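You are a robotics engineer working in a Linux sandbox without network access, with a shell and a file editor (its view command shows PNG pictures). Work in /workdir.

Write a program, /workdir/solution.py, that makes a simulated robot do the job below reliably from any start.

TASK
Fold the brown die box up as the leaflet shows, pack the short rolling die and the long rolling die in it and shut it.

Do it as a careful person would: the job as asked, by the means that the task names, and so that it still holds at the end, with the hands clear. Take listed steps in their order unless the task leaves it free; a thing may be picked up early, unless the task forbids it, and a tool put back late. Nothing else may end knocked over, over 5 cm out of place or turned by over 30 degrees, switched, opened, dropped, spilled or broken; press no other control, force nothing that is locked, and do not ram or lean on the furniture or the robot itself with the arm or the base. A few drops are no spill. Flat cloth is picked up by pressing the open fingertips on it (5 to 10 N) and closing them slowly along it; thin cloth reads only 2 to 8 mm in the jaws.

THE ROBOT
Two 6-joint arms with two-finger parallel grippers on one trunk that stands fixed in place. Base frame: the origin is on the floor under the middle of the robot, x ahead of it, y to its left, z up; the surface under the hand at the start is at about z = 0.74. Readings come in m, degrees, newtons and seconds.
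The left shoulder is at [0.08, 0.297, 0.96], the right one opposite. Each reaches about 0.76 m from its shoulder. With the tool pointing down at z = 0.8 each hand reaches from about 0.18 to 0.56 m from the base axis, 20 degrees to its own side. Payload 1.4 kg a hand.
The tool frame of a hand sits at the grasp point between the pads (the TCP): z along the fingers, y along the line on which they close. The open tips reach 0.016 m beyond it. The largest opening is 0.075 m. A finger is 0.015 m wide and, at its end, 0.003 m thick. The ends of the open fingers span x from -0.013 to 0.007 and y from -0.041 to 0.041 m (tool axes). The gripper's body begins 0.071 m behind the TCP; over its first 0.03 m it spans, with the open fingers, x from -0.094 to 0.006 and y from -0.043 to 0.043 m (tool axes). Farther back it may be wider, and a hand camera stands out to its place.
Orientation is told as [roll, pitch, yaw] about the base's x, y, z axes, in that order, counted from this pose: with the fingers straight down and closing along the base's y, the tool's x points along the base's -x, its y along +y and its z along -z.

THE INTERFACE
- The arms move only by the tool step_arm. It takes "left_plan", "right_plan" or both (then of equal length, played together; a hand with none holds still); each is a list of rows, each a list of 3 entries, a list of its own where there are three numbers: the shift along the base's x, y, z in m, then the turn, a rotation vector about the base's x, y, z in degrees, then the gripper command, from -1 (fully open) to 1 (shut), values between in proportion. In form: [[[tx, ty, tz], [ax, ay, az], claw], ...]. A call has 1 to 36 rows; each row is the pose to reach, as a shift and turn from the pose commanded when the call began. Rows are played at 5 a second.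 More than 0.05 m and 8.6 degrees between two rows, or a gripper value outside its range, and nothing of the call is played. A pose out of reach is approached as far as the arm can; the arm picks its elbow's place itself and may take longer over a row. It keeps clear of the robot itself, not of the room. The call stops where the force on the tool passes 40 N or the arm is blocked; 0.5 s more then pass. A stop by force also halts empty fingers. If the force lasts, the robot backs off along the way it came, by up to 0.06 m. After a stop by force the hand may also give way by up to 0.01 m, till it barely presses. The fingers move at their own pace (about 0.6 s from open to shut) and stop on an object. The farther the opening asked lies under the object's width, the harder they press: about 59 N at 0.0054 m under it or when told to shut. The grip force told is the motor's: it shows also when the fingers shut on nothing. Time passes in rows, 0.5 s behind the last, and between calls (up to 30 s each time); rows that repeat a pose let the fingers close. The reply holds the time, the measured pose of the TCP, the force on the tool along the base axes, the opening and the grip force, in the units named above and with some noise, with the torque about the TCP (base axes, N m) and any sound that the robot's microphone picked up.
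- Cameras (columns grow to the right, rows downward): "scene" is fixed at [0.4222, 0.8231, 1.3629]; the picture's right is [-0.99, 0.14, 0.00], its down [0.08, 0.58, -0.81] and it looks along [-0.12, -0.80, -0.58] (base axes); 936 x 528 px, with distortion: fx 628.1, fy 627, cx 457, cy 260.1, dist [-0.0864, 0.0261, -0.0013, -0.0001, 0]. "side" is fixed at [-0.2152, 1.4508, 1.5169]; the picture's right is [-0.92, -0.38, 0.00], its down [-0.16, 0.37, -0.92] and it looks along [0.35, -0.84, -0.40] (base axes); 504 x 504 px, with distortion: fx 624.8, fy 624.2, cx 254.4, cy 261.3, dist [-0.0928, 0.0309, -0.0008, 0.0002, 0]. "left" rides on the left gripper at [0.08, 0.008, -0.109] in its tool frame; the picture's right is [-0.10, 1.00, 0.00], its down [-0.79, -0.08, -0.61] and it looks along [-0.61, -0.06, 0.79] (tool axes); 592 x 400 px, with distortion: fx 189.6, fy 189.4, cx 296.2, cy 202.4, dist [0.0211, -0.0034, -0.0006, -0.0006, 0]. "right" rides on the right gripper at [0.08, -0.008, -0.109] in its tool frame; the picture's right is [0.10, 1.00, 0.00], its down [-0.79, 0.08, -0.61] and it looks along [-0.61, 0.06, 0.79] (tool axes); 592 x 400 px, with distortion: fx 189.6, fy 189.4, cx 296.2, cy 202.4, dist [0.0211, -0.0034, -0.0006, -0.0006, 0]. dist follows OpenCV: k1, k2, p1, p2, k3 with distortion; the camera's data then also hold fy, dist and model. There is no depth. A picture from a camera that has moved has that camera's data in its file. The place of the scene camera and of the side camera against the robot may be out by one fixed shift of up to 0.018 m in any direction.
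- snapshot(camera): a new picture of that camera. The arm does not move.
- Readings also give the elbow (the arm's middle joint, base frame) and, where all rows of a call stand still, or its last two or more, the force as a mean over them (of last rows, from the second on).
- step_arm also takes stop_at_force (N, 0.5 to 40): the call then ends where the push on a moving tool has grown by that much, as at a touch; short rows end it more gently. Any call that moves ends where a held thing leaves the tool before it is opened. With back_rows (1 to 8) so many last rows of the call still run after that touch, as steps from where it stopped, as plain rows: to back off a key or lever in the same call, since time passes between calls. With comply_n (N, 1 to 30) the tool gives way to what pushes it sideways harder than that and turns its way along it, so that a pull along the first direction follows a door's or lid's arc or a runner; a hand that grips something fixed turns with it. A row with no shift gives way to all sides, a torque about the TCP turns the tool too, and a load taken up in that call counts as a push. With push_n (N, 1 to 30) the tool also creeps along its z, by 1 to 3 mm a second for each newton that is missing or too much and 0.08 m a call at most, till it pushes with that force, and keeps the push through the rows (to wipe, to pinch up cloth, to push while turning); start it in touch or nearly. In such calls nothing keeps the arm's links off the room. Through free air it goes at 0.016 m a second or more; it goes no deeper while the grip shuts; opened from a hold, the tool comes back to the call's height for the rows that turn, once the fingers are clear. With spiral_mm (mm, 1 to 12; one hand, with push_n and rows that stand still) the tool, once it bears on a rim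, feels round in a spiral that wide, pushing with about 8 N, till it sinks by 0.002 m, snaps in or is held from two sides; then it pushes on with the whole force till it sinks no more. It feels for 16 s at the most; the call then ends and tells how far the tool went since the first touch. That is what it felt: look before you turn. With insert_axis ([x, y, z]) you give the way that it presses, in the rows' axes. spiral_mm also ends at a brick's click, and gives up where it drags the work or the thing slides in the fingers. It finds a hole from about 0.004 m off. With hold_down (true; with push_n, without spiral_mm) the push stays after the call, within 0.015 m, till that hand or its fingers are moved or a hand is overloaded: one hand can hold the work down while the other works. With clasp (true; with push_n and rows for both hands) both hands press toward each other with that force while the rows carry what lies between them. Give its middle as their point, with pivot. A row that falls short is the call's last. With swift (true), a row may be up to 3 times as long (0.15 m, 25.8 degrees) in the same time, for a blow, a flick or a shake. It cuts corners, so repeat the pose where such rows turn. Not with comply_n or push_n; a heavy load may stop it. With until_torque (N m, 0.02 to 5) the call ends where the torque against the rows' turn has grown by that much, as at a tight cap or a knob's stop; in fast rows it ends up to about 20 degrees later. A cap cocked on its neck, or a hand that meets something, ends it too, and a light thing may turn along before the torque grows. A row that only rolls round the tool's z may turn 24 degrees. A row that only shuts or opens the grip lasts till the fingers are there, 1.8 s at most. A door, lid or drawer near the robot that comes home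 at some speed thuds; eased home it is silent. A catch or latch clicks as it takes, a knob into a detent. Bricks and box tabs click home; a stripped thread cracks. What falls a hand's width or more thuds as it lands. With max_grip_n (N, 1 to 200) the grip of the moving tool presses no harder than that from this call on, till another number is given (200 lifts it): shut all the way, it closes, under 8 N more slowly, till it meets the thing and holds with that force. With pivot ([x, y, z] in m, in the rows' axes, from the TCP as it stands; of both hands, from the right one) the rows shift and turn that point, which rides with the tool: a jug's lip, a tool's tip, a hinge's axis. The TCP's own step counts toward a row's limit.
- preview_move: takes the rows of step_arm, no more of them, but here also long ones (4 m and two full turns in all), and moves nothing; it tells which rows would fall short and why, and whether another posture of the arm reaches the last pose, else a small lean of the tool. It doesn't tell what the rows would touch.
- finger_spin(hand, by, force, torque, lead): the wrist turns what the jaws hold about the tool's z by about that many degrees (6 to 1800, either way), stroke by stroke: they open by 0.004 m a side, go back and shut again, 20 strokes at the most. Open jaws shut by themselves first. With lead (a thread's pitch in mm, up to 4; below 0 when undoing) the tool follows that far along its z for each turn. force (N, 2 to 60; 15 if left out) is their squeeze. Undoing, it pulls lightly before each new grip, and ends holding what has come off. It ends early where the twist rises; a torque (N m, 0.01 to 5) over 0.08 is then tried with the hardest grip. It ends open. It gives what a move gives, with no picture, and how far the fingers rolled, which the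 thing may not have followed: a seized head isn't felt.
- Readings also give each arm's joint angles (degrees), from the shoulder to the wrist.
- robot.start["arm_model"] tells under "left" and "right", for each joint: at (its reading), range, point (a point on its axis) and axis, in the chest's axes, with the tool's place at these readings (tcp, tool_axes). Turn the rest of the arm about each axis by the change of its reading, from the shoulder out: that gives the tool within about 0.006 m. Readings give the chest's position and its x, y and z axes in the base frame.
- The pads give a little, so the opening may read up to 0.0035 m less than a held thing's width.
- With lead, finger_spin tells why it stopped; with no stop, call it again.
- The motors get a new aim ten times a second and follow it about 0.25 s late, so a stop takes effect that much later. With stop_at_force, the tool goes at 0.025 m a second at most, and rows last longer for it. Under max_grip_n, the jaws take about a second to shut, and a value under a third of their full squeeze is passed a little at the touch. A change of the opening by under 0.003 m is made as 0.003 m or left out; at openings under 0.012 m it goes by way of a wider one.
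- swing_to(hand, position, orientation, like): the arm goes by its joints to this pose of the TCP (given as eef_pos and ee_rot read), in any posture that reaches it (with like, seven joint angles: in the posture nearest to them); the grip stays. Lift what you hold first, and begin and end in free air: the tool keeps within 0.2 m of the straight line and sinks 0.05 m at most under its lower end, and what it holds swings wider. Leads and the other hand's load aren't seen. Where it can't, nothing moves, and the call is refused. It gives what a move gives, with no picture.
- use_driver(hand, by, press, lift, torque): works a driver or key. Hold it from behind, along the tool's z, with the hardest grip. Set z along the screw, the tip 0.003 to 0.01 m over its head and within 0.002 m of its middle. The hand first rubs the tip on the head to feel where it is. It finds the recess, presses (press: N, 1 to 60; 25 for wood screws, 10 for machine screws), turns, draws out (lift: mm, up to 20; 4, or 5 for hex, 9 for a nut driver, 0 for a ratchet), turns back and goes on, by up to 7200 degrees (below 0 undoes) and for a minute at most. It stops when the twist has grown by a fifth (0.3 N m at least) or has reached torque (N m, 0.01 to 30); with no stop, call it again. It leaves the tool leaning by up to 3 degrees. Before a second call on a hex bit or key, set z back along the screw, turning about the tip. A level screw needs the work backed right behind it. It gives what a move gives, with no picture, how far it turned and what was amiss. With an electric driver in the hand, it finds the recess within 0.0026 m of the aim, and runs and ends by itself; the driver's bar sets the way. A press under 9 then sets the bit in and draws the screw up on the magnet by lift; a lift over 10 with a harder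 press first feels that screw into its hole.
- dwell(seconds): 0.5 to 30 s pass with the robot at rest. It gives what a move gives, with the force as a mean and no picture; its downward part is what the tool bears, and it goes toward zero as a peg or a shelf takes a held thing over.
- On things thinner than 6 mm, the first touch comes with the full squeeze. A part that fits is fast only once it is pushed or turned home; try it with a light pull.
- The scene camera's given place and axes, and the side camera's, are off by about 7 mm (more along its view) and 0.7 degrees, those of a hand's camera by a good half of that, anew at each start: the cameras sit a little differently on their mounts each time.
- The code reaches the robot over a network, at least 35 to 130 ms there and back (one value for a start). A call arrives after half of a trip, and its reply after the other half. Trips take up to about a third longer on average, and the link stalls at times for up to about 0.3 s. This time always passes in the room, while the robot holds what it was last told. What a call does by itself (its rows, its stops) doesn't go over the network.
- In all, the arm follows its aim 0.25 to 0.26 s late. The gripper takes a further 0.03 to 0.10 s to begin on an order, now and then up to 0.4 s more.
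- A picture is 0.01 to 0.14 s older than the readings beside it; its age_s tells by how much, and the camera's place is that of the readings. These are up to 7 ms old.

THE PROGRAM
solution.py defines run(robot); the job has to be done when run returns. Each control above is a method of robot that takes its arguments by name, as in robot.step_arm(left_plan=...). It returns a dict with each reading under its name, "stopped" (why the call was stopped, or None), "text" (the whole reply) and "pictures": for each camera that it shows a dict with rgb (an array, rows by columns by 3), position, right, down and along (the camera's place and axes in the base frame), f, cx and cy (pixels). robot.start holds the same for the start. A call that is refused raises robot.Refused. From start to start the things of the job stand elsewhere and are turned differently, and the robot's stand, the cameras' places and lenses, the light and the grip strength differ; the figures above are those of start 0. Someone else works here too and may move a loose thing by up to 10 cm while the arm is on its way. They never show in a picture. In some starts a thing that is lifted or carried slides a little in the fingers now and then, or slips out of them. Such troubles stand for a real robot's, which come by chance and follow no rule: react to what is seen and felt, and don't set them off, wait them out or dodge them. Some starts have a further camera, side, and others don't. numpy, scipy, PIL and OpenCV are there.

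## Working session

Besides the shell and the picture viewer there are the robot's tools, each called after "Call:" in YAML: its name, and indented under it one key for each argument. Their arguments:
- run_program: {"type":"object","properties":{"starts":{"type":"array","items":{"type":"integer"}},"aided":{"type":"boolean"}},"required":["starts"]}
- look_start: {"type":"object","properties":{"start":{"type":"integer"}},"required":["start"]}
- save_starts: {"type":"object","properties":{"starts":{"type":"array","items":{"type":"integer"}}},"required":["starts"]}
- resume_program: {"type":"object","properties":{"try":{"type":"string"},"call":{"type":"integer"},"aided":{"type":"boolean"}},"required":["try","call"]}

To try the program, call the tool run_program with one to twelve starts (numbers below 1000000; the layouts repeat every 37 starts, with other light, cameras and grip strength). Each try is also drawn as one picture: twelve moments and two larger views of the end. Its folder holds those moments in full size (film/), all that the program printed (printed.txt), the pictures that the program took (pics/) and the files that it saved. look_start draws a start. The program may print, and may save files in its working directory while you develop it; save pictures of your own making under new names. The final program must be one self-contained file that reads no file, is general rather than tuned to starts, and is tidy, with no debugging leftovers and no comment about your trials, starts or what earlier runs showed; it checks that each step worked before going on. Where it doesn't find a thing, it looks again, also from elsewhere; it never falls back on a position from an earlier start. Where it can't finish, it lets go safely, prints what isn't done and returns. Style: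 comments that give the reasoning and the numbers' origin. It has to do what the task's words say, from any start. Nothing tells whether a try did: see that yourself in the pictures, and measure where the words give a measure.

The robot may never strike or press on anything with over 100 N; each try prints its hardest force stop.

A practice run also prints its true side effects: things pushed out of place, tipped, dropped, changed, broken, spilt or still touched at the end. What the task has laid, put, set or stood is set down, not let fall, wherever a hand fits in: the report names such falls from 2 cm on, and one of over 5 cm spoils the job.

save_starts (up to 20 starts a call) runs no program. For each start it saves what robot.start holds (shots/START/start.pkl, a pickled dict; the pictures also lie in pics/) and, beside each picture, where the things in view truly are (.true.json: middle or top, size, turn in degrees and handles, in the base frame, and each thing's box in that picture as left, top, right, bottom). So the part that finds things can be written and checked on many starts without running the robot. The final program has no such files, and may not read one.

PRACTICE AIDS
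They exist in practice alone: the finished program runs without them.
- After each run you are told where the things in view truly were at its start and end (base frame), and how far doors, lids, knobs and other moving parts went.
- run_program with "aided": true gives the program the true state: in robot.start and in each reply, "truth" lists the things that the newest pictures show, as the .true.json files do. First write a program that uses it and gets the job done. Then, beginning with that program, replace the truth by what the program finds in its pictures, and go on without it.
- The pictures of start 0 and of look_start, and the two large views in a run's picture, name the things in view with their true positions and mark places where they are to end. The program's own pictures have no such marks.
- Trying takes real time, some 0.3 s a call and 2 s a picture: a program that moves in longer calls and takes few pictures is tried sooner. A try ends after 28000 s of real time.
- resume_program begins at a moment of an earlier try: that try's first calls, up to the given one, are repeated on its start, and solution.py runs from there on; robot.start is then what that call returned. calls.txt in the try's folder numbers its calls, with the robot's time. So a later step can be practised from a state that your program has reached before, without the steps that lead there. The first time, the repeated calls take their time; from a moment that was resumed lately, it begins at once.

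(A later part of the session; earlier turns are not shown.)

Call:
run_program:
  starts: [53,55,56,57,59,60,64,67,70,71,73,54]
  aided: true

```text
start 53: the program ran to its end; ended at 901 s after 383 calls; force stops 0; side effects: none; picture: runs/055_start53/film.png
truly, at the start (base frame, m): brown die box middle [0.42, 0.025, 0.741], turned -70.0 degrees; short rolling die middle [0.386, 0.296, 0.748], turned 36.0 degrees; brown die box inside top [0.421, 0.025, 0.743], turned -70.0 degrees; long rolling die middle [0.433, -0.21, 0.748], turned 154.0 degrees; brown die box left front ear middle [0.306, 0.093, 0.741], turned to -0.0 degrees (shut 90.0, open 0.0); brown die box left side middle [0.384, 0.122, 0.741], turned to -0.0 degrees (shut 90.0, open 0.0); brown die box right front ear middle [0.378, -0.1, 0.741], turned to -0.0 degrees (shut 90.0, open 0.0); brown die box front wall middle [0.341, -0.004, 0.741], turned to -0.0 degrees (shut 90.0, open 0.0); brown die box wall top middle [0.313, -0.014, 0.741], turned to -0.0 degrees (shut 90.0, open 0.0); brown die box left back ear middle [0.461, 0.15, 0.741], turned to 0.0 degrees (shut 90.0, open 0.0); brown die box inner wall middle [0.286, -0.025, 0.741], turned to -0.0 degrees (shut 90.0, open 0.0); brown die box right side middle [0.455, -0.072, 0.741], turned to -0.0 degrees (shut 90.0, open 0.0); brown die box back wall middle [0.498, 0.054, 0.741], turned to -0.0 degrees (shut 90.0, open 0.0); brown die box left lid wing middle [0.542, 0.167, 0.741], turned to 0.0 degrees (shut 90.0, open 0.0); brown die box right back ear middle [0.533, -0.043, 0.741], turned to 0.0 degrees (shut 90.0, open 0.0); brown die box lid middle [0.571, 0.081, 0.741], turned to -0.0 degrees (shut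 90.0, open 0.0)
truly, at the end (base frame, m): brown die box middle [0.391, 0.002, 0.741], turned -4.0 degrees; short rolling die middle [0.368, 0.029, 0.751], turned -2.0 degrees; brown die box inside top [0.392, 0.003, 0.743], turned -4.0 degrees; long rolling die middle [0.401, -0.013, 0.751], turned 178.0 degrees; brown die box left back ear middle [0.348, 0.059, 0.768], turned to 89.5 degrees (shut 90.0, open 0.0); brown die box wall top middle [0.388, -0.052, 0.795], turned to 82.0 degrees (shut 90.0, open 0.0); brown die box left front ear middle [0.34, -0.048, 0.768], turned to 89.6 degrees (shut 90.0, open 0.0); brown die box back wall middle [0.396, 0.059, 0.768], turned to 87.7 degrees (shut 90.0, open 0.0); brown die box front wall middle [0.387, -0.055, 0.768], turned to 89.5 degrees (shut 90.0, open 0.0); brown die box inner wall middle [0.388, -0.048, 0.769], turned to 97.1 degrees (shut 90.0, open 0.0); brown die box lid flap middle [0.388, -0.043, 0.77], turned to 85.9 degrees (shut 90.0, open 0.0); brown die box right front ear middle [0.435, -0.055, 0.768], turned to 89.6 degrees (shut 90.0, open 0.0); brown die box left lid wing middle [0.32, 0.012, 0.774], turned to 89.6 degrees (shut 90.0, open 0.0); brown die box right back ear middle [0.442, 0.052, 0.768], turned to 89.5 degrees (shut 90.0, open 0.0); brown die box left side middle [0.315, 0.007, 0.768], turned to 89.6 degrees (shut 90.0, open 0.0); brown die box lid middle [0.392, 0.009, 0.793], turned to 93.8 degrees (shut 90.0, open 0.0)
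truly, parts that move: brown die box left front ear turns from 90 (shut) to 0 (open) degrees: -0 at the start, -9.9 to 151 on the way, 89.6 at the end; brown die box left side turns from 90 (shut) to 0 (open) degrees: -0 at the start, -0 to 139.4 on the way, 89.6 at the end; brown die box right front ear turns from 90 (shut) to 0 (open) degrees: -0 at the start, -9.6 to 152.4 on the way, 89.6 at the end; brown die box front wall turns from 90 (shut) to 0 (open) degrees: -0 at the start, -0.1 to 90.5 on the way, 89.5 at the end; brown die box wall top turns from 90 (shut) to 0 (open) degrees: -0 at the start, -0 to 112.5 on the way, 82 at the end; brown die box left back ear turns from 90 (shut) to 0 (open) degrees: 0 at the start, -9.8 to 152.5 on the way, 89.5 at the end; brown die box inner wall turns from 90 (shut) to 0 (open) degrees: -0 at the start, -5.6 to 110.3 on the way, 97.1 at the end; brown die box right side turns from 90 (shut) to 0 (open) degrees: -0 at the start, -0 to 139.3 on the way, 89.3 at the end

start 55: the program ran to its end; ended at 994 s after 420 calls; force stops 0; side effects: none; picture: runs/055_start55/film.png
truly, at the start (base frame, m): brown die box middle [0.457, -0.092, 0.741], turned 22.0 degrees; short rolling die middle [0.527, 0.174, 0.748], turned -86.0 degrees; brown die box inside top [0.456, -0.091, 0.743], turned 22.0 degrees; long rolling die middle [0.488, -0.364, 0.748], turned -68.0 degrees; brown die box lid flap middle [0.369, 0.125, 0.741], turned to -0.0 degrees (shut 90.0, open 0.0); brown die box left front ear middle [0.393, -0.208, 0.741], turned to -0.0 degrees (shut 90.0, open 0.0); brown die box right lid wing middle [0.479, 0.094, 0.741], turned to 0.0 degrees (shut 90.0, open 0.0); brown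 die box lid middle [0.396, 0.057, 0.741], turned to -0.0 degrees (shut 90.0, open 0.0); brown die box left lid wing middle [0.311, 0.025, 0.741], turned to 0.0 degrees (shut 90.0, open 0.0)
truly, at the end (base frame, m): brown die box middle [0.391, 0.003, 0.741], turned -3.0 degrees; short rolling die middle [0.37, 0.03, 0.751], turned 0.0 degrees; brown die box inside top [0.391, 0.005, 0.743], turned -3.0 degrees; long rolling die middle [0.399, -0.014, 0.751], turned -2.0 degrees; brown die box left back ear middle [0.346, 0.059, 0.768], turned to 89.5 degrees (shut 90.0, open 0.0); brown die box wall top middle [0.387, -0.05, 0.795], turned to 80.6 degrees (shut 90.0, open 0.0); brown die box left front ear middle [0.34, -0.048, 0.768], turned to 89.6 degrees (shut 90.0, open 0.0); brown die box back wall middle [0.394, 0.061, 0.768], turned to 87.6 degrees (shut 90.0, open 0.0); brown die box front wall middle [0.387, -0.054, 0.768], turned to 89.5 degrees (shut 90.0, open 0.0); brown die box inner wall middle [0.388, -0.047, 0.769], turned to 98.6 degrees (shut 90.0, open 0.0); brown die box lid flap middle [0.388, -0.042, 0.772], turned to 87.4 degrees (shut 90.0, open 0.0); brown die box right front ear middle [0.435, -0.053, 0.768], turned to 89.6 degrees (shut 90.0, open 0.0); brown die box right back ear middle [0.441, 0.053, 0.768], turned to 89.4 degrees (shut 90.0, open 0.0); brown die box left lid wing middle [0.319, 0.012, 0.776], turned to 89.7 degrees (shut 90.0, open 0.0); brown die box left side middle [0.314, 0.008, 0.768], turned to 89.3 degrees (shut 90.0, open 0.0); brown die box lid middle [0.391, 0.01, 0.794], turned to 92.4 degrees (shut 90.0, open 0.0)
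truly, parts that move: brown die box lid flap turns from 90 (shut) to 0 (open) degrees: -0 at the start, -15.7 to 116.2 on the way, 87.4 at the end; brown die box left front ear turns from 90 (shut) to 0 (open) degrees: -0 at the start, -9.5 to 154.8 on the way, 89.6 at the end; brown die box right lid wing turns from 90 (shut) to 0 (open) degrees: 0 at the start, 0 to 152.8 on the way, 90.6 at the end; brown die box lid turns from 90 (shut) to 0 (open) degrees: -0 at the start, -1.4 to 92.4 on the way, 92.4 at the end; brown die box left lid wing turns from 90 (shut) to 0 (open) degrees: 0 at the start, 0 to 151.4 on the way, 89.7 at the end; brown die box left side turns from 90 (shut) to 0 (open) degrees: -0 at the start, -0 to 139.3 on the way, 89.3 at the end; brown die box inner wall turns from 90 (shut) to 0 (open) degrees: -0 at the start, -7.1 to 110.8 on the way, 98.6 at the end; brown die box wall top turns from 90 (shut) to 0 (open) degrees: -0 at the start, -0 to 105.8 on the way, 80.6 at the end
Could not move the short die aside: the left hand holds 0.0 mm, not 28.

start 56: the program ran to its end; ended at 863 s after 364 calls; force stops 0; side effects: none; picture: runs/055_start56/film.png
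truly, at the start (base frame, m): brown die box middle [0.47, 0.12, 0.741], turned 174.0 degrees; short rolling die middle [0.541, 0.401, 0.748], turned 133.0 degrees; brown die box inside top [0.47, 0.118, 0.743], turned 174.0 degrees; long rolling die middle [0.577, -0.237, 0.748], turned -35.0 degrees; brown die box lid flap middle [0.447, -0.114, 0.741], turned to -0.0 degrees (shut 90.0, open 0.0); brown die box right front ear middle [0.375, 0.212, 0.741], turned to -0.0 degrees (shut 90.0, open 0.0); brown die box inner wall middle [0.484, 0.262, 0.741], turned to -0.0 degrees (shut 90.0, open 0.0)
truly, at the end (base frame, m): brown die box middle [0.391, -0.004, 0.741], turned 1.0 degrees; short rolling die middle [0.365, 0.022, 0.751], turned -171.0 degrees; brown die box inside top [0.391, -0.002, 0.743], turned 1.0 degrees; long rolling die middle [0.405, -0.017, 0.751], turned 1.0 degrees; brown die box left front ear middle [0.344, -0.058, 0.768], turned to 89.6 degrees (shut 90.0, open 0.0); brown die box wall top middle [0.392, -0.058, 0.795], turned to 82.1 degrees (shut 90.0, open 0.0); brown die box left back ear middle [0.343, 0.048, 0.768], turned to 89.6 degrees (shut 90.0, open 0.0); brown die box front wall middle [0.392, -0.061, 0.768], turned to 89.5 degrees (shut 90.0, open 0.0); brown die box back wall middle [0.39, 0.054, 0.768], turned to 87.6 degrees (shut 90.0, open 0.0); brown die box inner wall middle [0.392, -0.054, 0.769], turned to 97.1 degrees (shut 90.0, open 0.0); brown die box lid flap middle [0.392, -0.049, 0.771], turned to 86.9 degrees (shut 90.0, open 0.0); brown die box right front ear middle [0.439, -0.057, 0.768], turned to 89.6 degrees (shut 90.0, open 0.0); brown die box right back ear middle [0.438, 0.05, 0.768],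 turned to 89.5 degrees (shut 90.0, open 0.0); brown die box left side middle [0.314, -0.005, 0.768], turned to 89.4 degrees (shut 90.0, open 0.0); brown die box left lid wing middle [0.319, -0.001, 0.775], turned to 89.5 degrees (shut 90.0, open 0.0); brown die box lid middle [0.391, 0.003, 0.794], turned to 92.9 degrees (shut 90.0, open 0.0)
truly, parts that move: brown die box lid flap turns from 90 (shut) to 0 (open) degrees: -0 at the start, -14.2 to 113.6 on the way, 86.9 at the end; brown die box right front ear turns from 90 (shut) to 0 (open) degrees: -0 at the start, -10.9 to 154.4 on the way, 89.6 at the end; brown die box inner wall turns from 90 (shut) to 0 (open) degrees: -0 at the start, -4.5 to 105.7 on the way, 97.1 at the end; brown die box wall top turns from 90 (shut) to 0 (open) degrees: -0 at the start, -0 to 113.8 on the way, 82.1 at the end; brown die box right side turns from 90 (shut) to 0 (open) degrees: -0 at the start, -0 to 139.9 on the way, 89.6 at the end; brown die box front wall turns from 90 (shut) to 0 (open) degrees: -0 at the start, -0.1 to 90.5 on the way, 89.5 at the end; brown die box right back ear turns from 90 (shut) to 0 (open) degrees: 0 at the start, -10.9 to 151.1 on the way, 89.5 at the end; brown die box right lid wing turns from 90 (shut) to 0 (open) degrees: 0 at the start, 0 to 152.4 on the way, 90.4 at the end

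start 57: the program ran to its end; ended at 586 s after 271 calls; force stops 0; side effects: none; picture: runs/055_start57/film.png
truly, at the start (base frame, m): brown die box middle [0.469, -0.079, 0.741], turned -109.0 degrees; short rolling die middle [0.556, 0.139, 0.748], turned 37.0 degrees; brown die box inside top [0.47, -0.08, 0.743], turned -109.0 degrees; long rolling die middle [0.566, -0.327, 0.748], turned -11.0 degrees
truly, at the end (base frame, m): brown die box middle [0.387, -0.005, 0.741], turned -1.0 degrees; short rolling die middle [0.34, 0.437, 0.748], turned 0.0 degrees; brown die box inside top [0.387, -0.004, 0.743], turned -1.0 degrees; long rolling die middle [0.566, -0.327, 0.748], turned -11.0 degrees; brown die box lid flap middle [0.392, 0.229, 0.741], turned to -0.0 degrees (shut 90.0, open 0.0); brown die box left lid wing middle [0.3, 0.161, 0.742], turned to 0.1 degrees (shut 90.0, open 0.0); brown die box lid middle [0.39, 0.156, 0.742], turned to -0.0 degrees (shut 90.0, open 0.0); brown die box wall top middle [0.385, -0.094, 0.786], turned to 58.2 degrees (shut 90.0, open 0.0); brown die box left back ear middle [0.308, 0.079, 0.768], turned to -0.8 degrees (shut 90.0, open 0.0); brown die box inner wall middle [0.385, -0.074, 0.807], turned to 28.1 degrees (shut 90.0, open 0.0); brown die box right lid wing middle [0.481, 0.157, 0.742], turned to 0.0 degrees (shut 90.0, open 0.0); brown die box front wall middle [0.385, -0.079, 0.762], turned to 50.5 degrees (shut 90.0, open 0.0); brown die box left front ear middle [0.335, -0.058, 0.772], turned to 88.1 degrees (shut 90.0, open 0.0); brown die box back wall middle [0.389, 0.078, 0.742], turned to 0.0 degrees (shut 90.0, open 0.0); brown die box right front ear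 middle [0.437, -0.061, 0.772], turned to 88.1 degrees (shut 90.0, open 0.0); brown die box right back ear middle [0.469, 0.075, 0.768], turned to -0.9 degrees (shut 90.0, open 0.0)
truly, parts that move: brown die box right front ear turns from 90 (shut) to 0 (open) degrees: -0 at the start, -9.9 to 155.1 on the way, 88.1 at the end; brown die box right side turns from 90 (shut) to 0 (open) degrees: -0 at the start, -0 to 139.4 on the way, 82.5 at the end; brown die box right back ear turns from 90 (shut) to 0 (open) degrees: 0 at the start, -9.8 to 0.4 on the way, -0.9 at the end; brown die box front wall turns from 90 (shut) to 0 (open) degrees: -0 at the start, -0 to 91.8 on the way, 50.5 at the end; brown die box wall top turns from 90 (shut) to 0 (open) degrees: -0 at the start, -0 to 99.9 on the way, 58.2 at the end; brown die box inner wall turns from 90 (shut) to 0 (open) degrees: -0 at the start, -7.3 to 38.3 on the way, 28.1 at the end; brown die box right lid wing turns from 90 (shut) to 0 (open) degrees: 0 at the start, 0 to 0.1 on the way, 0 at the end; brown die box left front ear turns from 90 (shut) to 0 (open) degrees: -0 at the start, -10.4 to 154.5 on the way, 88.1 at the end
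Could not raise and lock the front wall: stopped in row 15 (right hand): the arm was blocked (hand on something outside); the commanded pose is now the measured one.
Could not raise and lock the front wall: the right hand holds 0.0 mm, not 3.
Could not raise and lock the front wall: the right hand holds 0.0 mm, not 3.
Could not raise and lock the front wall: the right hand holds 0.0 mm, not 3.

start 59: the program ran to its end; ended at 930 s after 405 calls; force stops 0; side effects: none; picture: runs/055_start59/film.png
truly, at the start (base frame, m): brown die box middle [0.362, -0.063, 0.741], turned -86.0 degrees; short rolling die middle [0.464, 0.232, 0.748], turned -105.0 degrees; brown die box inside top [0.364, -0.063, 0.743], turned -86.0 degrees; long rolling die middle [0.285, -0.327, 0.748], turned -23.0 degrees; brown die box right side middle [0.37, -0.166, 0.741], turned to -0.0 degrees (shut 90.0, open 0.0); brown die box right front ear middle [0.288, -0.172, 0.741], turned to -0.0 degrees (shut 90.0, open 0.0); brown die box right back ear middle [0.453, -0.16, 0.741], turned to 0.0 degrees (shut 90.0, open 0.0); brown die box front wall middle [0.279, -0.07, 0.741], turned to -0.0 degrees (shut 90.0, open 0.0); brown die box wall top middle [0.25, -0.072, 0.741], turned to -0.0 degrees (shut 90.0, open 0.0); brown die box inner wall middle [0.22, -0.074, 0.741], turned to -0.0 degrees (shut 90.0, open 0.0); brown die box back wall middle [0.446, -0.057, 0.741], turned to -0.0 degrees (shut 90.0, open 0.0); brown die box right lid wing middle [0.533, -0.141, 0.741], turned to 0.0 degrees (shut 90.0, open 0.0); brown die box lid middle [0.523, -0.051, 0.741], turned to -0.0 degrees (shut 90.0, open 0.0); brown die box left side middle [0.355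, 0.04, 0.741], turned to -0.0 degrees (shut 90.0, open 0.0); brown die box left front ear middle [0.272, 0.033, 0.741], turned to -0.0 degrees (shut 90.0, open 0.0); brown die box left back ear middle [0.437, 0.046, 0.741], turned to 0.0 degrees (shut 90.0, open 0.0)
truly, at the end (base frame, m): brown die box middle [0.392, -0.005, 0.741], turned 1.0 degrees; short rolling die middle [0.371, 0.021, 0.751], turned -179.0 degrees; brown die box inside top [0.392, -0.003, 0.743], turned 1.0 degrees; long rolling die middle [0.403, -0.021, 0.751], turned -178.0 degrees; brown die box wall top middle [0.393, -0.059, 0.795], turned to 80.6 degrees (shut 90.0, open 0.0); brown die box left front ear middle [0.345, -0.059, 0.768], turned to 89.6 degrees (shut 90.0, open 0.0); brown die box left back ear middle [0.344, 0.048, 0.768], turned to 89.5 degrees (shut 90.0, open 0.0); brown die box front wall middle [0.393, -0.062, 0.768], turned to 89.5 degrees (shut 90.0, open 0.0); brown die box inner wall middle [0.393, -0.055, 0.769], turned to 98.5 degrees (shut 90.0, open 0.0); brown die box back wall middle [0.391, 0.053, 0.768], turned to 87.6 degrees (shut 90.0, open 0.0); brown die box lid flap middle [0.393, -0.05, 0.773], turned to 87.4 degrees (shut 90.0, open 0.0); brown die box right front ear middle [0.44, -0.058, 0.768], turned to 89.6 degrees (shut 90.0, open 0.0); brown die box right back ear middle [0.439, 0.049, 0.768], turned to 89.5 degrees (shut 90.0, open 0.0); brown die box left side middle [0.315, -0.006, 0.768], turned to 89.3 degrees (shut 90.0, open 0.0); brown die box left lid wing middle [0.32, -0.002, 0.776], turned to 89.4 degrees (shut 90.0, open 0.0); brown die box lid middle [0.392, 0.002, 0.794], turned to 92.3 degrees (shut 90.0, open 0.0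)
truly, parts that move: brown die box right side turns from 90 (shut) to 0 (open) degrees: -0 at the start, -0 to 140.8 on the way, 89.3 at the end; brown die box right front ear turns from 90 (shut) to 0 (open) degrees: -0 at the start, -12.6 to 155.9 on the way, 89.6 at the end; brown die box right back ear turns from 90 (shut) to 0 (open) degrees: 0 at the start, -12.6 to 149.4 on the way, 89.5 at the end; brown die box front wall turns from 90 (shut) to 0 (open) degrees: -0 at the start, -0 to 90.5 on the way, 89.5 at the end; brown die box wall top turns from 90 (shut) to 0 (open) degrees: -0 at the start, -0 to 100.8 on the way, 80.6 at the end; brown die box inner wall turns from 90 (shut) to 0 (open) degrees: -0 at the start, -4.9 to 111 on the way, 98.5 at the end; brown die box back wall turns from 90 (shut) to 0 (open) degrees: -0 at the start, -0.6 to 90.5 on the way, 87.6 at the end; brown die box right lid wing turns from 90 (shut) to 0 (open) degrees: 0 at the start, 0 to 151.8 on the way, 89.9 at the end
Could not pack the long die: the right hand holds 0.0 mm, not 28.

start 60: the program ran to its end; ended at 895 s after 378 calls; force stops 0; side effects: none; picture: runs/055_start60/film.png
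truly, at the start (base frame, m): brown die box middle [0.44, -0.024, 0.741], turned -16.0 degrees; short rolling die middle [0.401, 0.247, 0.748], turned -36.0 degrees; brown die box inside top [0.441, -0.023, 0.743], turned -16.0 degrees; long rolling die middle [0.634, -0.219, 0.748], turned -160.0 degrees; brown die box left lid wing middle [0.399, 0.159, 0.741], turned to 0.0 degrees (shut 90.0, open 0.0); brown die box left back ear middle [0.364, 0.084, 0.741], turned to 0.0 degrees (shut 90.0, open 0.0); brown die box lid middle [0.485, 0.131, 0.741], turned to -0.0 degrees (shut 90.0, open 0.0); brown die box back wall middle [0.463, 0.056, 0.741], turned to -0.0 degrees (shut 90.0, open 0.0); brown die box lid flap middle [0.505, 0.201, 0.741], turned to -0.0 degrees (shut 90.0, open 0.0); brown die box left side middle [0.341, 0.005, 0.741], turned to -0.0 degrees (shut 90.0, open 0.0); brown die box right lid wing middle [0.573, 0.108, 0.741], turned to 0.0 degrees (shut 90.0, open 0.0); brown die box left front ear middle [0.318, -0.075, 0.741], turned to -0.0 degrees (shut 90.0, open 0.0); brown die box right back ear middle [0.562, 0.027, 0.741], turned to 0.0 degrees (shut 90.0, open 0.0); brown die box front wall middle [0.417, -0.104, 0.741], turned to -0.0 degrees (shut 90.0, open 0.0); brown die box right side middle [0.539, -0.053, 0.741], turned to -0.0 degrees (shut 90.0, open 0.0); brown die box wall top middle [0.409, -0.133, 0.741], turned to -0.0 degrees (shut 90.0, open 0.0)
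truly, at the end (base frame, m): brown die box middle [0.385, -0.005, 0.741], turned 0.0 degrees; short rolling die middle [0.364, 0.021, 0.751], turned 13.0 degrees; brown die box inside top [0.385, -0.004, 0.743], turned 0.0 degrees; long rolling die middle [0.398, -0.018, 0.751], turned 180.0 degrees; brown die box wall top middle [0.385, -0.059, 0.795], turned to 81.8 degrees (shut 90.0, open 0.0); brown die box left front ear middle [0.338, -0.059, 0.768], turned to 89.6 degrees (shut 90.0, open 0.0); brown die box left back ear middle [0.338, 0.048, 0.768], turned to 89.5 degrees (shut 90.0, open 0.0); brown die box front wall middle [0.385, -0.062, 0.768], turned to 89.5 degrees (shut 90.0, open 0.0); brown die box inner wall middle [0.385, -0.055, 0.769], turned to 97.3 degrees (shut 90.0, open 0.0); brown die box back wall middle [0.385, 0.052, 0.768], turned to 87.6 degrees (shut 90.0, open 0.0); brown die box lid flap middle [0.385, -0.051, 0.772], turned to 86.9 degrees (shut 90.0, open 0.0); brown die box right front ear middle [0.433, -0.059, 0.768], turned to 89.6 degrees (shut 90.0, open 0.0); brown die box right back ear middle [0.433, 0.048, 0.768], turned to 89.5 degrees (shut 90.0, open 0.0); brown die box left side middle [0.308, -0.005, 0.768], turned to 89.4 degrees (shut 90.0, open 0.0); brown die box left lid wing middle [0.313, -0.001, 0.775], turned to 90.5 degrees (shut 90.0, open 0.0); brown die box lid middle [0.385, 0.002, 0.794], turned to 92.8 degrees (shut 90.0, open 0.0)
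truly, parts that move: brown die box left lid wing turns from 90 (shut) to 0 (open) degrees: 0 at the start, 0 to 152.8 on the way, 90.5 at the end; brown die box left back ear turns from 90 (shut) to 0 (open) degrees: 0 at the start, -10.1 to 149.4 on the way, 89.5 at the end; brown die box lid turns from 90 (shut) to 0 (open) degrees: -0 at the start, -1.1 to 92.8 on the way, 92.8 at the end; brown die box back wall turns from 90 (shut) to 0 (open) degrees: -0 at the start, -0.6 to 90.5 on the way, 87.6 at the end; brown die box lid flap turns from 90 (shut) to 0 (open) degrees: -0 at the start, -20.2 to 114.7 on the way, 86.9 at the end; brown die box left side turns from 90 (shut) to 0 (open) degrees: -0 at the start, -0 to 139.6 on the way, 89.4 at the end; brown die box right lid wing turns from 90 (shut) to 0 (open) degrees: 0 at the start, 0 to 152.7 on the way, 90.5 at the end; brown die box left front ear turns from 90 (shut) to 0 (open) degrees: -0 at the start, -10.1 to 151.6 on the way, 89.6 at the end

start 64: the program ran to its end; ended at 942 s after 399 calls; force stops 0; side effects: none; picture: runs/055_start64/film.png
truly, at the start (base frame, m): brown die box middle [0.461, -0.006, 0.741], turned -84.0 degrees; short rolling die middle [0.633, 0.183, 0.748], turned -173.0 degrees; brown die box inside top [0.462, -0.006, 0.743], turned -84.0 degrees; long rolling die middle [0.457, -0.307, 0.748], turned 155.0 degrees; brown die box right front ear middle [0.389, -0.116, 0.741], turned to -0.0 degrees (shut 90.0, open 0.0); brown die box right side middle [0.471, -0.108, 0.741], turned to -0.0 degrees (shut 90.0, open 0.0); brown die box wall top middle [0.348, -0.017, 0.741], turned to -0.0 degrees (shut 90.0, open 0.0); brown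 die box front wall middle [0.378, -0.014, 0.741], turned to -0.0 degrees (shut 90.0, open 0.0); brown die box inner wall middle [0.319, -0.019, 0.741], turned to -0.0 degrees (shut 90.0, open 0.0); brown die box right back ear middle [0.553, -0.1, 0.741], turned to 0.0 degrees (shut 90.0, open 0.0); brown die box back wall middle [0.544, 0.002, 0.741], turned to -0.0 degrees (shut 90.0, open 0.0); brown die box right lid wing middle [0.633, -0.08, 0.741], turned to 0.0 degrees (shut 90.0, open 0.0); brown die box left front ear middle [0.369, 0.089, 0.741], turned to -0.0 degrees (shut 90.0, open 0.0); brown die box left side middle [0.451, 0.097, 0.741], turned to -0.0 degrees (shut 90.0, open 0.0); brown die box lid middle [0.621, 0.01, 0.741], turned to -0.0 degrees (shut 90.0, open 0.0); brown die box left back ear middle [0.533, 0.105, 0.741], turned to 0.0 degrees (shut 90.0, open 0.0)
truly, at the end (base frame, m): brown die box middle [0.39, -0.002, 0.741], turned 1.0 degrees; short rolling die middle [0.368, 0.025, 0.751], turned -179.0 degrees; brown die box inside top [0.39, 0.0, 0.743], turned 1.0 degrees; long rolling die middle [0.401, -0.018, 0.751], turned -179.0 degrees; brown die box wall top middle [0.391, -0.056, 0.795], turned to 81.9 degrees (shut 90.0, open 0.0); brown die box left front ear middle [0.343, -0.056, 0.768], turned to 89.6 degrees (shut 90.0, open 0.0); brown die box left back ear middle [0.342, 0.051, 0.768], turned to 89.5 degrees (shut 90.0, open 0.0); brown die box front wall middle [0.391, -0.059, 0.768], turned to 89.5 degrees (shut 90.0, open 0.0); brown die box inner wall middle [0.39, -0.052, 0.769], turned to 97.2 degrees (shut 90.0, open 0.0); brown die box back wall middle [0.389, 0.056, 0.768], turned to 87.6 degrees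 (shut 90.0, open 0.0); brown die box lid flap middle [0.39, -0.047, 0.772], turned to 87.0 degrees (shut 90.0, open 0.0); brown die box right front ear middle [0.438, -0.055, 0.768], turned to 89.6 degrees (shut 90.0, open 0.0); brown die box right back ear middle [0.437, 0.052, 0.768], turned to 89.5 degrees (shut 90.0, open 0.0); brown die box left lid wing middle [0.318, 0.002, 0.775], turned to 89.6 degrees (shut 90.0, open 0.0); brown die box left side middle [0.313, -0.003, 0.768], turned to 89.4 degrees (shut 90.0, open 0.0); brown die box lid middle [0.39, 0.005, 0.794], turned to 92.7 degrees (shut 90.0, open 0.0)
truly, parts that move: brown die box right front ear turns from 90 (shut) to 0 (open) degrees: -0 at the start, -9.5 to 154.9 on the way, 89.6 at the end; brown die box right side turns from 90 (shut) to 0 (open) degrees: -0 at the start, -0 to 139.3 on the way, 89.1 at the end; brown die box wall top turns from 90 (shut) to 0 (open) degrees: -0 at the start, -0 to 102.5 on the way, 81.9 at the end; brown die box front wall turns from 90 (shut) to 0 (open) degrees: -0 at the start, -0 to 90.5 on the way, 89.5 at the end; brown die box inner wall turns from 90 (shut) to 0 (open) degrees: -0 at the start, -4.9 to 110.5 on the way, 97.2 at the end; brown die box right back ear turns from 90 (shut) to 0 (open) degrees: 0 at the start, -9.5 to 152.4 on the way, 89.5 at the end; brown die box back wall turns from 90 (shut) to 0 (open) degrees: -0 at the start, -0.6 to 90.5 on the way, 87.6 at the end; brown die box right lid wing turns from 90 (shut) to 0 (open) degrees: 0 at the start, 0 to 152.4 on the way, 90.3 at the end
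Could not move the long die aside: the right hand holds 0.0 mm, not 28.

start 67: the program ran to its end; ended at 939 s after 404 calls; force stops 0; side effects: none; picture: runs/055_start67/film.png
truly, at the start (base frame, m): brown die box middle [0.418, 0.135, 0.741], turned -14.0 degrees; short rolling die middle [0.292, 0.312, 0.748], turned -109.0 degrees; brown die box inside top [0.418, 0.136, 0.743], turned -14.0 degrees; long rolling die middle [0.464, -0.184, 0.748], turned 163.0 degrees; brown die box left back ear middle [0.337, 0.239, 0.741], turned to 0.0 degrees (shut 90.0, open 0.0); brown die box left lid wing middle [0.368, 0.315, 0.741], turned to 0.0 degrees (shut 90.0, open 0.0); brown die box left side middle [0.318, 0.159, 0.741], turned to -0.0 degrees (shut 90.0, open 0.0); brown die box back wall middle [0.438, 0.216, 0.741], turned to -0.0 degrees (shut 90.0, open 0.0); brown die box inner wall middle [0.384, -0.004, 0.741], turned to -0.0 degrees (shut 90.0, open 0.0); brown die box lid middle [0.456, 0.291, 0.741], turned to -0.0 degrees (shut 90.0, open 0.0); brown die box left front ear middle [0.298, 0.079, 0.741], turned to -0.0 degrees (shut 90.0, open 0.0); brown die box wall top middle [0.391, 0.025, 0.741], turned to -0.0 degrees (shut 90.0, open 0.0); brown die box front wall middle [0.398, 0.054, 0.741], turned to -0.0 degrees (shut 90.0, open 0.0); brown die box lid flap middle [0.473, 0.363, 0.741], turned to -0.0 degrees (shut 90.0, open 0.0); brown die box right back ear middle [0.538, 0.191, 0.741], turned to 0.0 degrees (shut 90.0, open 0.0); brown die box right lid wing middle [0.545, 0.272, 0.741], turned to 0.0 degrees (shut 90.0, open 0.0)
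truly, at the end (base frame, m): brown die box middle [0.391, -0.001, 0.741], turned -4.0 degrees; short rolling die middle [0.368, 0.025, 0.751], turned 177.0 degrees; brown die box inside top [0.391, 0.0, 0.743], turned -4.0 degrees; long rolling die middle [0.401, -0.017, 0.751], turned 179.0 degrees; brown die box wall top middle [0.387, -0.055, 0.795], turned to 81.1 degrees (shut 90.0, open 0.0); brown die box left back ear middle [0.347, 0.055, 0.768], turned to 89.5 degrees (shut 90.0, open 0.0); brown die box left front ear middle [0.34, -0.051, 0.768], turned to 89.6 degrees (shut 90.0, open 0.0); brown die box front wall middle [0.387, -0.058, 0.768], turned to 89.5 degrees (shut 90.0, open 0.0); brown die box back wall middle [0.395, 0.056, 0.768], turned to 87.7 degrees (shut 90.0, open 0.0); brown die box inner wall middle [0.387, -0.051, 0.769], turned to 98.1 degrees (shut 90.0, open 0.0); brown die box lid flap middle [0.388, -0.046, 0.77], turned to 85.9 degrees (shut 90.0, open 0.0); brown die box right front ear middle [0.434, -0.058, 0.768], turned to 89.6 degrees (shut 90.0, open 0.0); brown die box right back ear middle [0.442, 0.049, 0.768], turned to 89.5 degrees (shut 90.0, open 0.0); brown die box left lid wing middle [0.319, 0.008, 0.774], turned to 89.6 degrees (shut 90.0, open 0.0); brown die box left side middle [0.314, 0.004, 0.768], turned to 89.6 degrees (shut 90.0, open 0.0); brown die box lid middle [0.391, 0.006, 0.793], turned to 93.9 degrees (shut 90.0, open 0.0)
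truly, parts that move: brown die box left back ear turns from 90 (shut) to 0 (open) degrees: 0 at the start, -13.2 to 151.6 on the way, 89.5 at the end; brown die box left lid wing turns from 90 (shut) to 0 (open) degrees: 0 at the start, 0 to 151.3 on the way, 89.6 at the end; brown die box left side turns from 90 (shut) to 0 (open) degrees: -0 at the start, -0 to 141 on the way, 89.6 at the end; brown die box back wall turns from 90 (shut) to 0 (open) degrees: -0 at the start, -2 to 90.5 on the way, 87.7 at the end; brown die box inner wall turns from 90 (shut) to 0 (open) degrees: -0 at the start, -4.3 to 110.9 on the way, 98.1 at the end; brown die box lid turns from 90 (shut) to 0 (open) degrees: -0 at the start, -0.8 to 94.1 on the way, 93.9 at the end; brown die box left front ear turns from 90 (shut) to 0 (open) degrees: -0 at the start, -13.2 to 153.2 on the way, 89.6 at the end; brown die box wall top turns from 90 (shut) to 0 (open) degrees: -0 at the start, -0 to 103.2 on the way, 81.1 at the end
Could not pack the long die: the right hand holds 0.0 mm, not 28.

start 70: the program ran to its end; ended at 176 s after 113 calls; force stops 0; side effects: none; picture: runs/055_start70/film.png
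truly, at the start (base frame, m): brown die box middle [0.354, 0.157, 0.741], turned -82.0 degrees; short rolling die middle [0.464, 0.402, 0.748], turned -13.0 degrees; brown die box inside top [0.356, 0.157, 0.743], turned -82.0 degrees; long rolling die middle [0.536, -0.195, 0.748], turned 56.0 degrees; brown die box left front ear middle [0.258, 0.248, 0.741], turned to -0.0 degrees (shut 90.0, open 0.0); brown die box left side middle [0.34, 0.259, 0.741], turned to -0.0 degrees (shut 90.0, open 0.0); brown die box left back ear middle [0.422, 0.27, 0.741], turned to 0.0 degrees (shut 90.0, open 0.0); brown die box wall top middle [0.242, 0.141, 0.741], turned to -0.0 degrees (shut 90.0, open 0.0); brown die box front wall middle [0.272, 0.145, 0.741], turned to -0.0 degrees (shut 90.0, open 0.0); brown die box inner wall middle [0.213, 0.137, 0.741], turned to -0.0 degrees (shut 90.0, open 0.0)
truly, at the end (base frame, m): brown die box middle [0.354, 0.157, 0.741], turned -82.0 degrees; short rolling die middle [0.464, 0.402, 0.748], turned -13.0 degrees; brown die box inside top [0.356, 0.157, 0.743], turned -82.0 degrees; long rolling die middle [0.536, -0.195, 0.748], turned 56.0 degrees; brown die box left front ear middle [0.258, 0.248, 0.741], turned to -0.0 degrees (shut 90.0, open 0.0); brown die box left side middle [0.34, 0.259, 0.741], turned to -0.0 degrees (shut 90.0, open 0.0); brown die box left back ear middle [0.422, 0.27, 0.741], turned to 0.0 degrees (shut 90.0, open 0.0); brown die box front wall middle [0.272, 0.145, 0.741], turned to -0.0 degrees (shut 90.0, open 0.0); brown die box wall top middle [0.242, 0.141, 0.741], turned to -0.0 degrees (shut 90.0, open 0.0); brown die box inner wall middle [0.213, 0.137, 0.741], turned to -0.0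 degrees (shut 90.0, open 0.0); brown die box left lid wing middle [0.504, 0.269, 0.741], turned to 0.0 degrees (shut 90.0, open 0.0); brown die box back wall middle [0.437, 0.168, 0.741], turned to -0.0 degrees (shut 90.0, open 0.0); brown die box lid middle [0.514, 0.179, 0.741], turned to -0.0 degrees (shut 90.0, open 0.0); brown die box right front ear middle [0.286, 0.043, 0.741], turned to -0.0 degrees (shut 90.0, open 0.0); brown die box right side middle [0.368, 0.054, 0.741], turned to -0.0 degrees (shut 90.0, open 0.0); brown die box right back ear middle [0.45, 0.066, 0.741], turned to 0.0 degrees (shut 90.0, open 0.0)
truly, parts that move: brown die box left front ear turns from 90 (shut) to 0 (open) degrees: -0 at the start, -0 to -0 on the way, -0 at the end; brown die box left side turns from 90 (shut) to 0 (open) degrees: -0 at the start, -0 to -0 on the way, -0 at the end; brown die box left back ear turns from 90 (shut) to 0 (open) degrees: 0 at the start, 0 to 0 on the way, 0 at the end; brown die box wall top turns from 90 (shut) to 0 (open) degrees: -0 at the start, -0 to -0 on the way, -0 at the end; brown die box front wall turns from 90 (shut) to 0 (open) degrees: -0 at the start, -0 to -0 on the way, -0 at the end; brown die box inner wall turns from 90 (shut) to 0 (open) degrees: -0 at the start, -0 to -0 on the way, -0 at the end; brown die box left lid wing turns from 90 (shut) to 0 (open) degrees: 0 at the start, 0 to 0 on the way, 0 at the end; brown die box back wall turns from 90 (shut) to 0 (open) degrees: -0 at the start, -0 to -0 on the way, -0 at the end
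Could not find the blank and the dies: the hands' cameras do not see the blank clearly.
Could not find the blank and the dies: the hands' cameras do not see the blank clearly.
Could not find the blank and the dies: the hands' cameras do not see the blank clearly.
Could not find the blank and the dies: the hands' cameras do not see the blank clearly.

start 71: the program ran to its end; ended at 895 s after 380 calls; force stops 0; side effects: none; picture: runs/055_start71/film.png
truly, at the start (base frame, m): brown die box middle [0.447, 0.03, 0.741], turned -69.0 degrees; short rolling die middle [0.465, 0.269, 0.748], turned -84.0 degrees; brown die box inside top [0.449, 0.03, 0.743], turned -69.0 degrees; long rolling die middle [0.49, -0.237, 0.748], turned 39.0 degrees
truly, at the end (base frame, m): brown die box middle [0.388, -0.015, 0.741], turned 0.0 degrees; short rolling die middle [0.365, 0.011, 0.751], turned 0.0 degrees; brown die box inside top [0.388, -0.013, 0.743], turned 0.0 degrees; long rolling die middle [0.399, -0.028, 0.751], turned 3.0 degrees; brown die box wall top middle [0.388, -0.069, 0.795], turned to 82.7 degrees (shut 90.0, open 0.0); brown die box left front ear middle [0.341, -0.068, 0.768], turned to 89.6 degrees (shut 90.0, open 0.0); brown die box front wall middle [0.388, -0.072, 0.768], turned to 89.5 degrees (shut 90.0, open 0.0); brown die box inner wall middle [0.388, -0.065, 0.769], turned to 96.5 degrees (shut 90.0, open 0.0); brown die box lid flap middle [0.388, -0.06, 0.772], turned to 87.1 degrees (shut 90.0, open 0.0); brown die box left back ear middle [0.341, 0.039, 0.768], turned to 89.5 degrees (shut 90.0, open 0.0); brown die box right front ear middle [0.436, -0.069, 0.768], turned to 89.6 degrees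 (shut 90.0, open 0.0); brown die box back wall middle [0.389, 0.043, 0.768], turned to 87.6 degrees (shut 90.0, open 0.0); brown die box left side middle [0.312, -0.015, 0.768], turned to 89.3 degrees (shut 90.0, open 0.0); brown die box left lid wing middle [0.316, -0.01, 0.775], turned to 89.6 degrees (shut 90.0, open 0.0); brown die box lid middle [0.388, -0.008, 0.794], turned to 92.7 degrees (shut 90.0, open 0.0); brown die box right back ear middle [0.436, 0.038, 0.768], turned to 89.4 degrees (shut 90.0, open 0.0)
truly, parts that move: brown die box left side turns from 90 (shut) to 0 (open) degrees: -0 at the start, -0 to 138.5 on the way, 89.3 at the end; brown die box left front ear turns from 90 (shut) to 0 (open) degrees: -0 at the start, -7.9 to 152.2 on the way, 89.6 at the end; brown die box left back ear turns from 90 (shut) to 0 (open) degrees: 0 at the start, -7.9 to 151.7 on the way, 89.5 at the end; brown die box right front ear turns from 90 (shut) to 0 (open) degrees: -0 at the start, -10.3 to 152.1 on the way, 89.6 at the end; brown die box left lid wing turns from 90 (shut) to 0 (open) degrees: 0 at the start, 0 to 151.3 on the way, 89.6 at the end; brown die box inner wall turns from 90 (shut) to 0 (open) degrees: -0 at the start, -2.5 to 105.3 on the way, 96.5 at the end; brown die box wall top turns from 90 (shut) to 0 (open) degrees: -0 at the start, -0 to 113.7 on the way, 82.7 at the end; brown die box front wall turns from 90 (shut) to 0 (open) degrees: -0 at the start, -0.1 to 91.5 on the way, 89.5 at the end

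start 73: the program ran to its end; ended at 939 s after 406 calls; force stops 0; side effects: none; picture: runs/055_start73/film.png
truly, at the start (base frame, m): brown die box middle [0.436, 0.047, 0.741], turned -80.0 degrees; short rolling die middle [0.457, 0.256, 0.748], turned 60.0 degrees; brown die box inside top [0.437, 0.047, 0.743], turned -80.0 degrees; long rolling die middle [0.464, -0.294, 0.748], turned -10.0 degrees; brown die box left front ear middle [0.336, 0.133, 0.741], turned to -0.0 degrees (shut 90.0, open 0.0); brown die box left side middle [0.417, 0.148, 0.741], turned to -0.0 degrees (shut 90.0, open 0.0); brown die box wall top middle [0.324, 0.026, 0.741], turned to -0.0 degrees (shut 90.0, open 0.0); brown die box inner wall middle [0.295, 0.021, 0.741], turned to -0.0 degrees (shut 90.0, open 0.0); brown die box front wall middle [0.354, 0.032, 0.741], turned to -0.0 degrees (shut 90.0, open 0.0); brown die box left back ear middle [0.498, 0.163, 0.741], turned to 0.0 degrees (shut 90.0, open 0.0); brown die box back wall middle [0.517, 0.062, 0.741], turned to -0.0 degrees (shut 90.0, open 0.0); brown die box right front ear middle [0.373, -0.069, 0.741], turned to -0.0 degrees (shut 90.0, open 0.0); brown die box right side middle [0.454, -0.054, 0.741], turned to -0.0 degrees (shut 90.0, open 0.0); brown die box left lid wing middle [0.58, 0.166, 0.741], turned to 0.0 degrees (shut 90.0, open 0.0); brown die box lid middle [0.594, 0.076, 0.741], turned to -0.0 degrees (shut 90.0, open 0.0); brown die box right back ear middle [0.535, -0.039, 0.741], turned to 0.0 degrees (shut 90.0, open 0.0)
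truly, at the end (base frame, m): brown die box middle [0.391, -0.002, 0.741], turned -1.0 degrees; short rolling die middle [0.372, 0.026, 0.751], turned 1.0 degrees; brown die box inside top [0.391, 0.0, 0.743], turned -1.0 degrees; long rolling die middle [0.409, -0.018, 0.751], turned 0.0 degrees; brown die box wall top middle [0.39, -0.056, 0.795], turned to 79.8 degrees (shut 90.0, open 0.0); brown die box left front ear middle [0.343, -0.054, 0.768], turned to 89.6 degrees (shut 90.0, open 0.0); brown die box left back ear middle [0.345, 0.052, 0.768], turned to 89.5 degrees (shut 90.0, open 0.0); brown die box front wall middle [0.39, -0.059, 0.768], turned to 89.6 degrees (shut 90.0, open 0.0); brown die box back wall middle [0.392, 0.056, 0.768], turned to 87.7 degrees (shut 90.0, open 0.0); brown die box inner wall middle [0.39, -0.052, 0.769], turned to 99.3 degrees (shut 90.0, open 0.0); brown die box lid flap middle [0.39, -0.047, 0.77], turned to 86.3 degrees (shut 90.0, open 0.0); brown die box right front ear middle [0.438, -0.056, 0.768], turned to 89.6 degrees (shut 90.0, open 0.0); brown die box right back ear middle [0.44, 0.05, 0.768], turned to 89.5 degrees (shut 90.0, open 0.0); brown die box left lid wing middle [0.319, 0.004, 0.775], turned to 89.9 degrees (shut 90.0, open 0.0); brown die box lid middle [0.391, 0.005, 0.793], turned to 93.5 degrees (shut 90.0, open 0.0); brown die box left side middle [0.315, 0.0, 0.768], turned to 89.5 degrees (shut 90.0, open 0.0)
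truly, parts that move: brown die box left front ear turns from 90 (shut) to 0 (open) degrees: -0 at the start, -10.5 to 153.5 on the way, 89.6 at the end; brown die box left side turns from 90 (shut) to 0 (open) degrees: -0 at the start, -0 to 139.7 on the way, 89.5 at the end; brown die box wall top turns from 90 (shut) to 0 (open) degrees: -0 at the start, -0 to 98.5 on the way, 79.8 at the end; brown die box inner wall turns from 90 (shut) to 0 (open) degrees: -0 at the start, -6.6 to 107.6 on the way, 99.3 at the end; brown die box front wall turns from 90 (shut) to 0 (open) degrees: -0 at the start, -0 to 91.1 on the way, 89.6 at the end; brown die box left back ear turns from 90 (shut) to 0 (open) degrees: 0 at the start, -10.5 to 151.9 on the way, 89.5 at the end; brown die box back wall turns from 90 (shut) to 0 (open) degrees: -0 at the start, -0.5 to 90.5 on the way, 87.7 at the end; brown die box right front ear turns from 90 (shut) to 0 (open) degrees: -0 at the start, -11.4 to 155.2 on the way, 89.6 at the end

start 54: the program ran to its end; ended at 1075 s after 464 calls; force stops 0; side effects: none; picture: runs/055_start54/film.png
truly, at the start (base frame, m): brown die box middle [0.417, 0.073, 0.741], turned -89.0 degrees; short rolling die middle [0.523, 0.26, 0.748], turned -131.0 degrees; brown die box inside top [0.419, 0.073, 0.743], turned -89.0 degrees; long rolling die middle [0.256, -0.208, 0.748], turned 5.0 degrees; brown die box right front ear middle [0.336, -0.031, 0.741], turned to -0.0 degrees (shut 90.0, open 0.0); brown die box right side middle [0.419, -0.03, 0.741], turned to -0.0 degrees (shut 90.0, open 0.0); brown die box inner wall middle [0.274, 0.071, 0.741], turned to -0.0 degrees (shut 90.0, open 0.0);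 brown die box wall top middle [0.304, 0.071, 0.741], turned to -0.0 degrees (shut 90.0, open 0.0); brown die box front wall middle [0.334, 0.072, 0.741], turned to -0.0 degrees (shut 90.0, open 0.0); brown die box right back ear middle [0.501, -0.029, 0.741], turned to 0.0 degrees (shut 90.0, open 0.0); brown die box left front ear middle [0.333, 0.175, 0.741], turned to -0.0 degrees (shut 90.0, open 0.0); brown die box back wall middle [0.5, 0.074, 0.741], turned to -0.0 degrees (shut 90.0, open 0.0); brown die box left side middle [0.415, 0.176, 0.741], turned to -0.0 degrees (shut 90.0, open 0.0); brown die box right lid wing middle [0.582, -0.015, 0.741], turned to 0.0 degrees (shut 90.0, open 0.0); leaflet middle [0.632, -0.266, 0.873], turned -95.0 degrees
truly, at the end (base frame, m): brown die box middle [0.39, -0.005, 0.741], turned -3.0 degrees; short rolling die middle [0.367, 0.022, 0.751], turned 179.0 degrees; brown die box inside top [0.39, -0.004, 0.743], turned -3.0 degrees; long rolling die middle [0.4, -0.021, 0.751], turned 0.0 degrees; brown die box wall top middle [0.387, -0.059, 0.795], turned to 84.2 degrees (shut 90.0, open 0.0); brown die box left back ear middle [0.345, 0.05, 0.768], turned to 89.5 degrees (shut 90.0, open 0.0); brown die box front wall middle [0.387, -0.062, 0.768], turned to 89.5 degrees (shut 90.0, open 0.0); brown die box inner wall middle [0.387, -0.055, 0.769], turned to 95.0 degrees (shut 90.0, open 0.0); brown die box back wall middle [0.393, 0.052, 0.768], turned to 87.7 degrees (shut 90.0, open 0.0); brown die box lid flap middle [0.388, -0.05, 0.77], turned to 86.2 degrees (shut 90.0, open 0.0); leaflet middle [0.632, -0.266, 0.873], turned -95.0 degrees; brown die box right front ear middle [0.435, -0.061, 0.768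], turned to 89.6 degrees (shut 90.0, open 0.0); brown die box right back ear middle [0.44, 0.046, 0.768], turned to 89.5 degrees (shut 90.0, open 0.0); brown die box left lid wing middle [0.318, 0.003, 0.774], turned to 89.4 degrees (shut 90.0, open 0.0); brown die box left side middle [0.313, -0.002, 0.768], turned to 89.5 degrees (shut 90.0, open 0.0); brown die box lid middle [0.39, 0.002, 0.793], turned to 93.5 degrees (shut 90.0, open 0.0)
truly, parts that move: brown die box right front ear turns from 90 (shut) to 0 (open) degrees: -0 at the start, -10.3 to 156.5 on the way, 89.6 at the end; brown die box right side turns from 90 (shut) to 0 (open) degrees: -0 at the start, -0 to 139.6 on the way, 89.4 at the end; brown die box inner wall turns from 90 (shut) to 0 (open) degrees: -0 at the start, -5.5 to 111.6 on the way, 95 at the end; brown die box wall top turns from 90 (shut) to 0 (open) degrees: -0 at the start, -0 to 102.1 on the way, 84.2 at the end; brown die box front wall turns from 90 (shut) to 0 (open) degrees: -0 at the start, -0 to 91.2 on the way, 89.5 at the end; brown die box right back ear turns from 90 (shut) to 0 (open) degrees: 0 at the start, -10.3 to 151.2 on the way, 89.5 at the end; brown die box left front ear turns from 90 (shut) to 0 (open) degrees: -0 at the start, -9.9 to 153.2 on the way, 89.6 at the end; brown die box back wall turns from 90 (shut) to 0 (open) degrees: -0 at the start, -0.7 to 90.5 on the way, 87.7 at the end
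Could not raise and lock the front wall: the tabs have not clicked home.
Could not raise and lock the front wall: the tabs have not clicked home.
```

```bash
cd /workdir && grep -E 'survey|!!' runs/055_start70/log.txt | cut -c1-200; sed -n '/^# 8 /,$p' runs/055_start57/log.txt | cut -c1-170 | grep -v -E '^[0-9]+ (free|rise|rest|travel):[0-9]+ $' | head -110
```

```text
   survey 168/1 128/1 144/3 0/0 0/0 0/0 220/3 x+24 y-7 3 3
!! Could not find the blank and the dies: the hands' cameras do not see the blank clearly.
   survey 168/1 129/1 144/6 0/0 0/0 0/0 217/4 x+24 y-7 6 6
!! Could not find the blank and the dies: the hands' cameras do not see the blank clearly.
   survey 170/1 129/1 145/4 0/0 0/0 0/0 214/8 x+24 y-7 9 9
!! Could not find the blank and the dies: the hands' cameras do not see the blank clearly.
   survey 169/1 129/1 144/4 0/0 0/0 0/0 218/5 x+26 y-7 12 12
!! Could not find the blank and the dies: the hands' cameras do not see the blank clearly.
# 8 lift the inner wall t=344
157 release:4 @=388,-3,0,90,0
   look 307/21 x+4 Ls+5 Rf-5
162 press:1 l4,-5,14 Rs=82 @=390,-4,1,90,0
163 prise:21 
164 prise:22 l3,-5,13 r-4,-3,0 
165 prise:24 T=37 I=17
166 prise:26 
167 prise:27 l3,-5,13 T=18 I=5
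   look 183/4 x+3 I-5 Ls+5 Rf-5
170 release:4 
# 9 raise and lock the front wall t=385
   look 302/6 x+3 I-5 Ls+5 Rf-5
   look 267/14 y+4 I-5 Ls+5 Rf-5
177 hold_tray:7 
178 press:1 l0,-2,5 
179 curl_front:28 
180 clamp:3 g2.2 F=7 T=23
181 lift:2 g2.2 F=60 T=8 I=-7 @=390,-6,0,90,0
182 lift:3 
183 lift:5 F=32 T=14 I=-1
184 curl_front:31 
185 curl_front:32 
186 clamp:3 g2.6 F=34 T=7 I=-3
187 curl_front:34 r2,-5,12 g2.6 F=11 T=98 I=9
188 curl_front:36 T=100 I=7
189 curl_front:37 r2,-6,0 g2.2 F=0 T=69 I=2
190 lift:2 r1,1,6 g2.2 F=64 T=49 I=-1
191 lift:3 
192 lift:5 F=34 T=58
193 curl_front:39 
   curled =91 Lb=-1 Rb=-1 F=34 T=58 I=-1 B=0 Lid=0 Lw=0 Rw=0
196 raise_front:24 Lf=102 Rf=103 F=92 T=52
197 raise_front:41 r0,-1,30 g36.2 Ls=86 Rs=86 Lf=106 Rf=105 T=59 I=38
198 raise_front:43 r3,1,46 Ls=90 Rs=90 Lf=90 Rf=90 F=87 T=92 I=27
199 raise_front:45 
200 raise_front:46 r2,4,46 T=96 I=24
201 raise_front:51 r2,3,24 F=89
202 raise_front:52 r3,4,24 T=90
203 raise_front:53 r-5,5,58 Ls=87 Rs=87 Lf=88 Rf=88 F=80 T=75 I=29 @=385,-2,0,89,0 row 15 (right hand): the arm was blocked (hand on something outside)
!! Could not raise and lock the front wall: stopped in row 15 (right hand): the arm was blocked (hand on something outside); the commanded pose is now the measured one.
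205 free:10 r5,-1,-14 Ls=83 Rs=83 F=51 T=58
206 travel:2 r5,-1,-14 
207 regain:3 
210 release:4 
212 regain:3 
# 9 raise and lock the front wall t=483
   look 168/4*168/4*168/4*44/22*43/24 x+3 y+3 F-52 T-37 I-28
   look 181/10 y+4 F-52 T-37 I-28
221 hold_tray:7 l-2,1,-4 
222 press:1 l1,-2,5 
223 curl_front:28 
224 clamp:3 
!! Could not raise and lock the front wall: the right hand holds 0.0 mm, not 3.
230 release:4 
# 9 raise and lock the front wall t=517
   look 170/4*169/5*170/4*26/23 x+3 F-51 T-37 I-28
   look 178/10 y+4 F-51 T-37 I-28
240 hold_tray:7 
241 press:1 l-1,-1,4 @=386,-4,0,89,0
242 curl_front:28 
243 clamp:3 
!! Could not raise and lock the front wall: the right hand holds 0.0 mm, not 3.
249 release:4 
# 9 raise and lock the front wall t=551
   look 170/5*170/5*170/5*27/22 x+4 F-49 T-37 I-28
   look 180/11 y+3 F-49 T-37 I-28
259 hold_tray:7 
260 press:1 l0,-2,6 
261 curl_front:28 
262 clamp:3 r2,4,2 
!! Could not raise and lock the front wall: the right hand holds 0.0 mm, not 3.
268 release:4 
END ['raise and lock the front wall', 'fold in the far back ear', 'fold in the near back ear', 'raise the back wall', 'fold the left wing', 'fold the right wing', 'fold t
```

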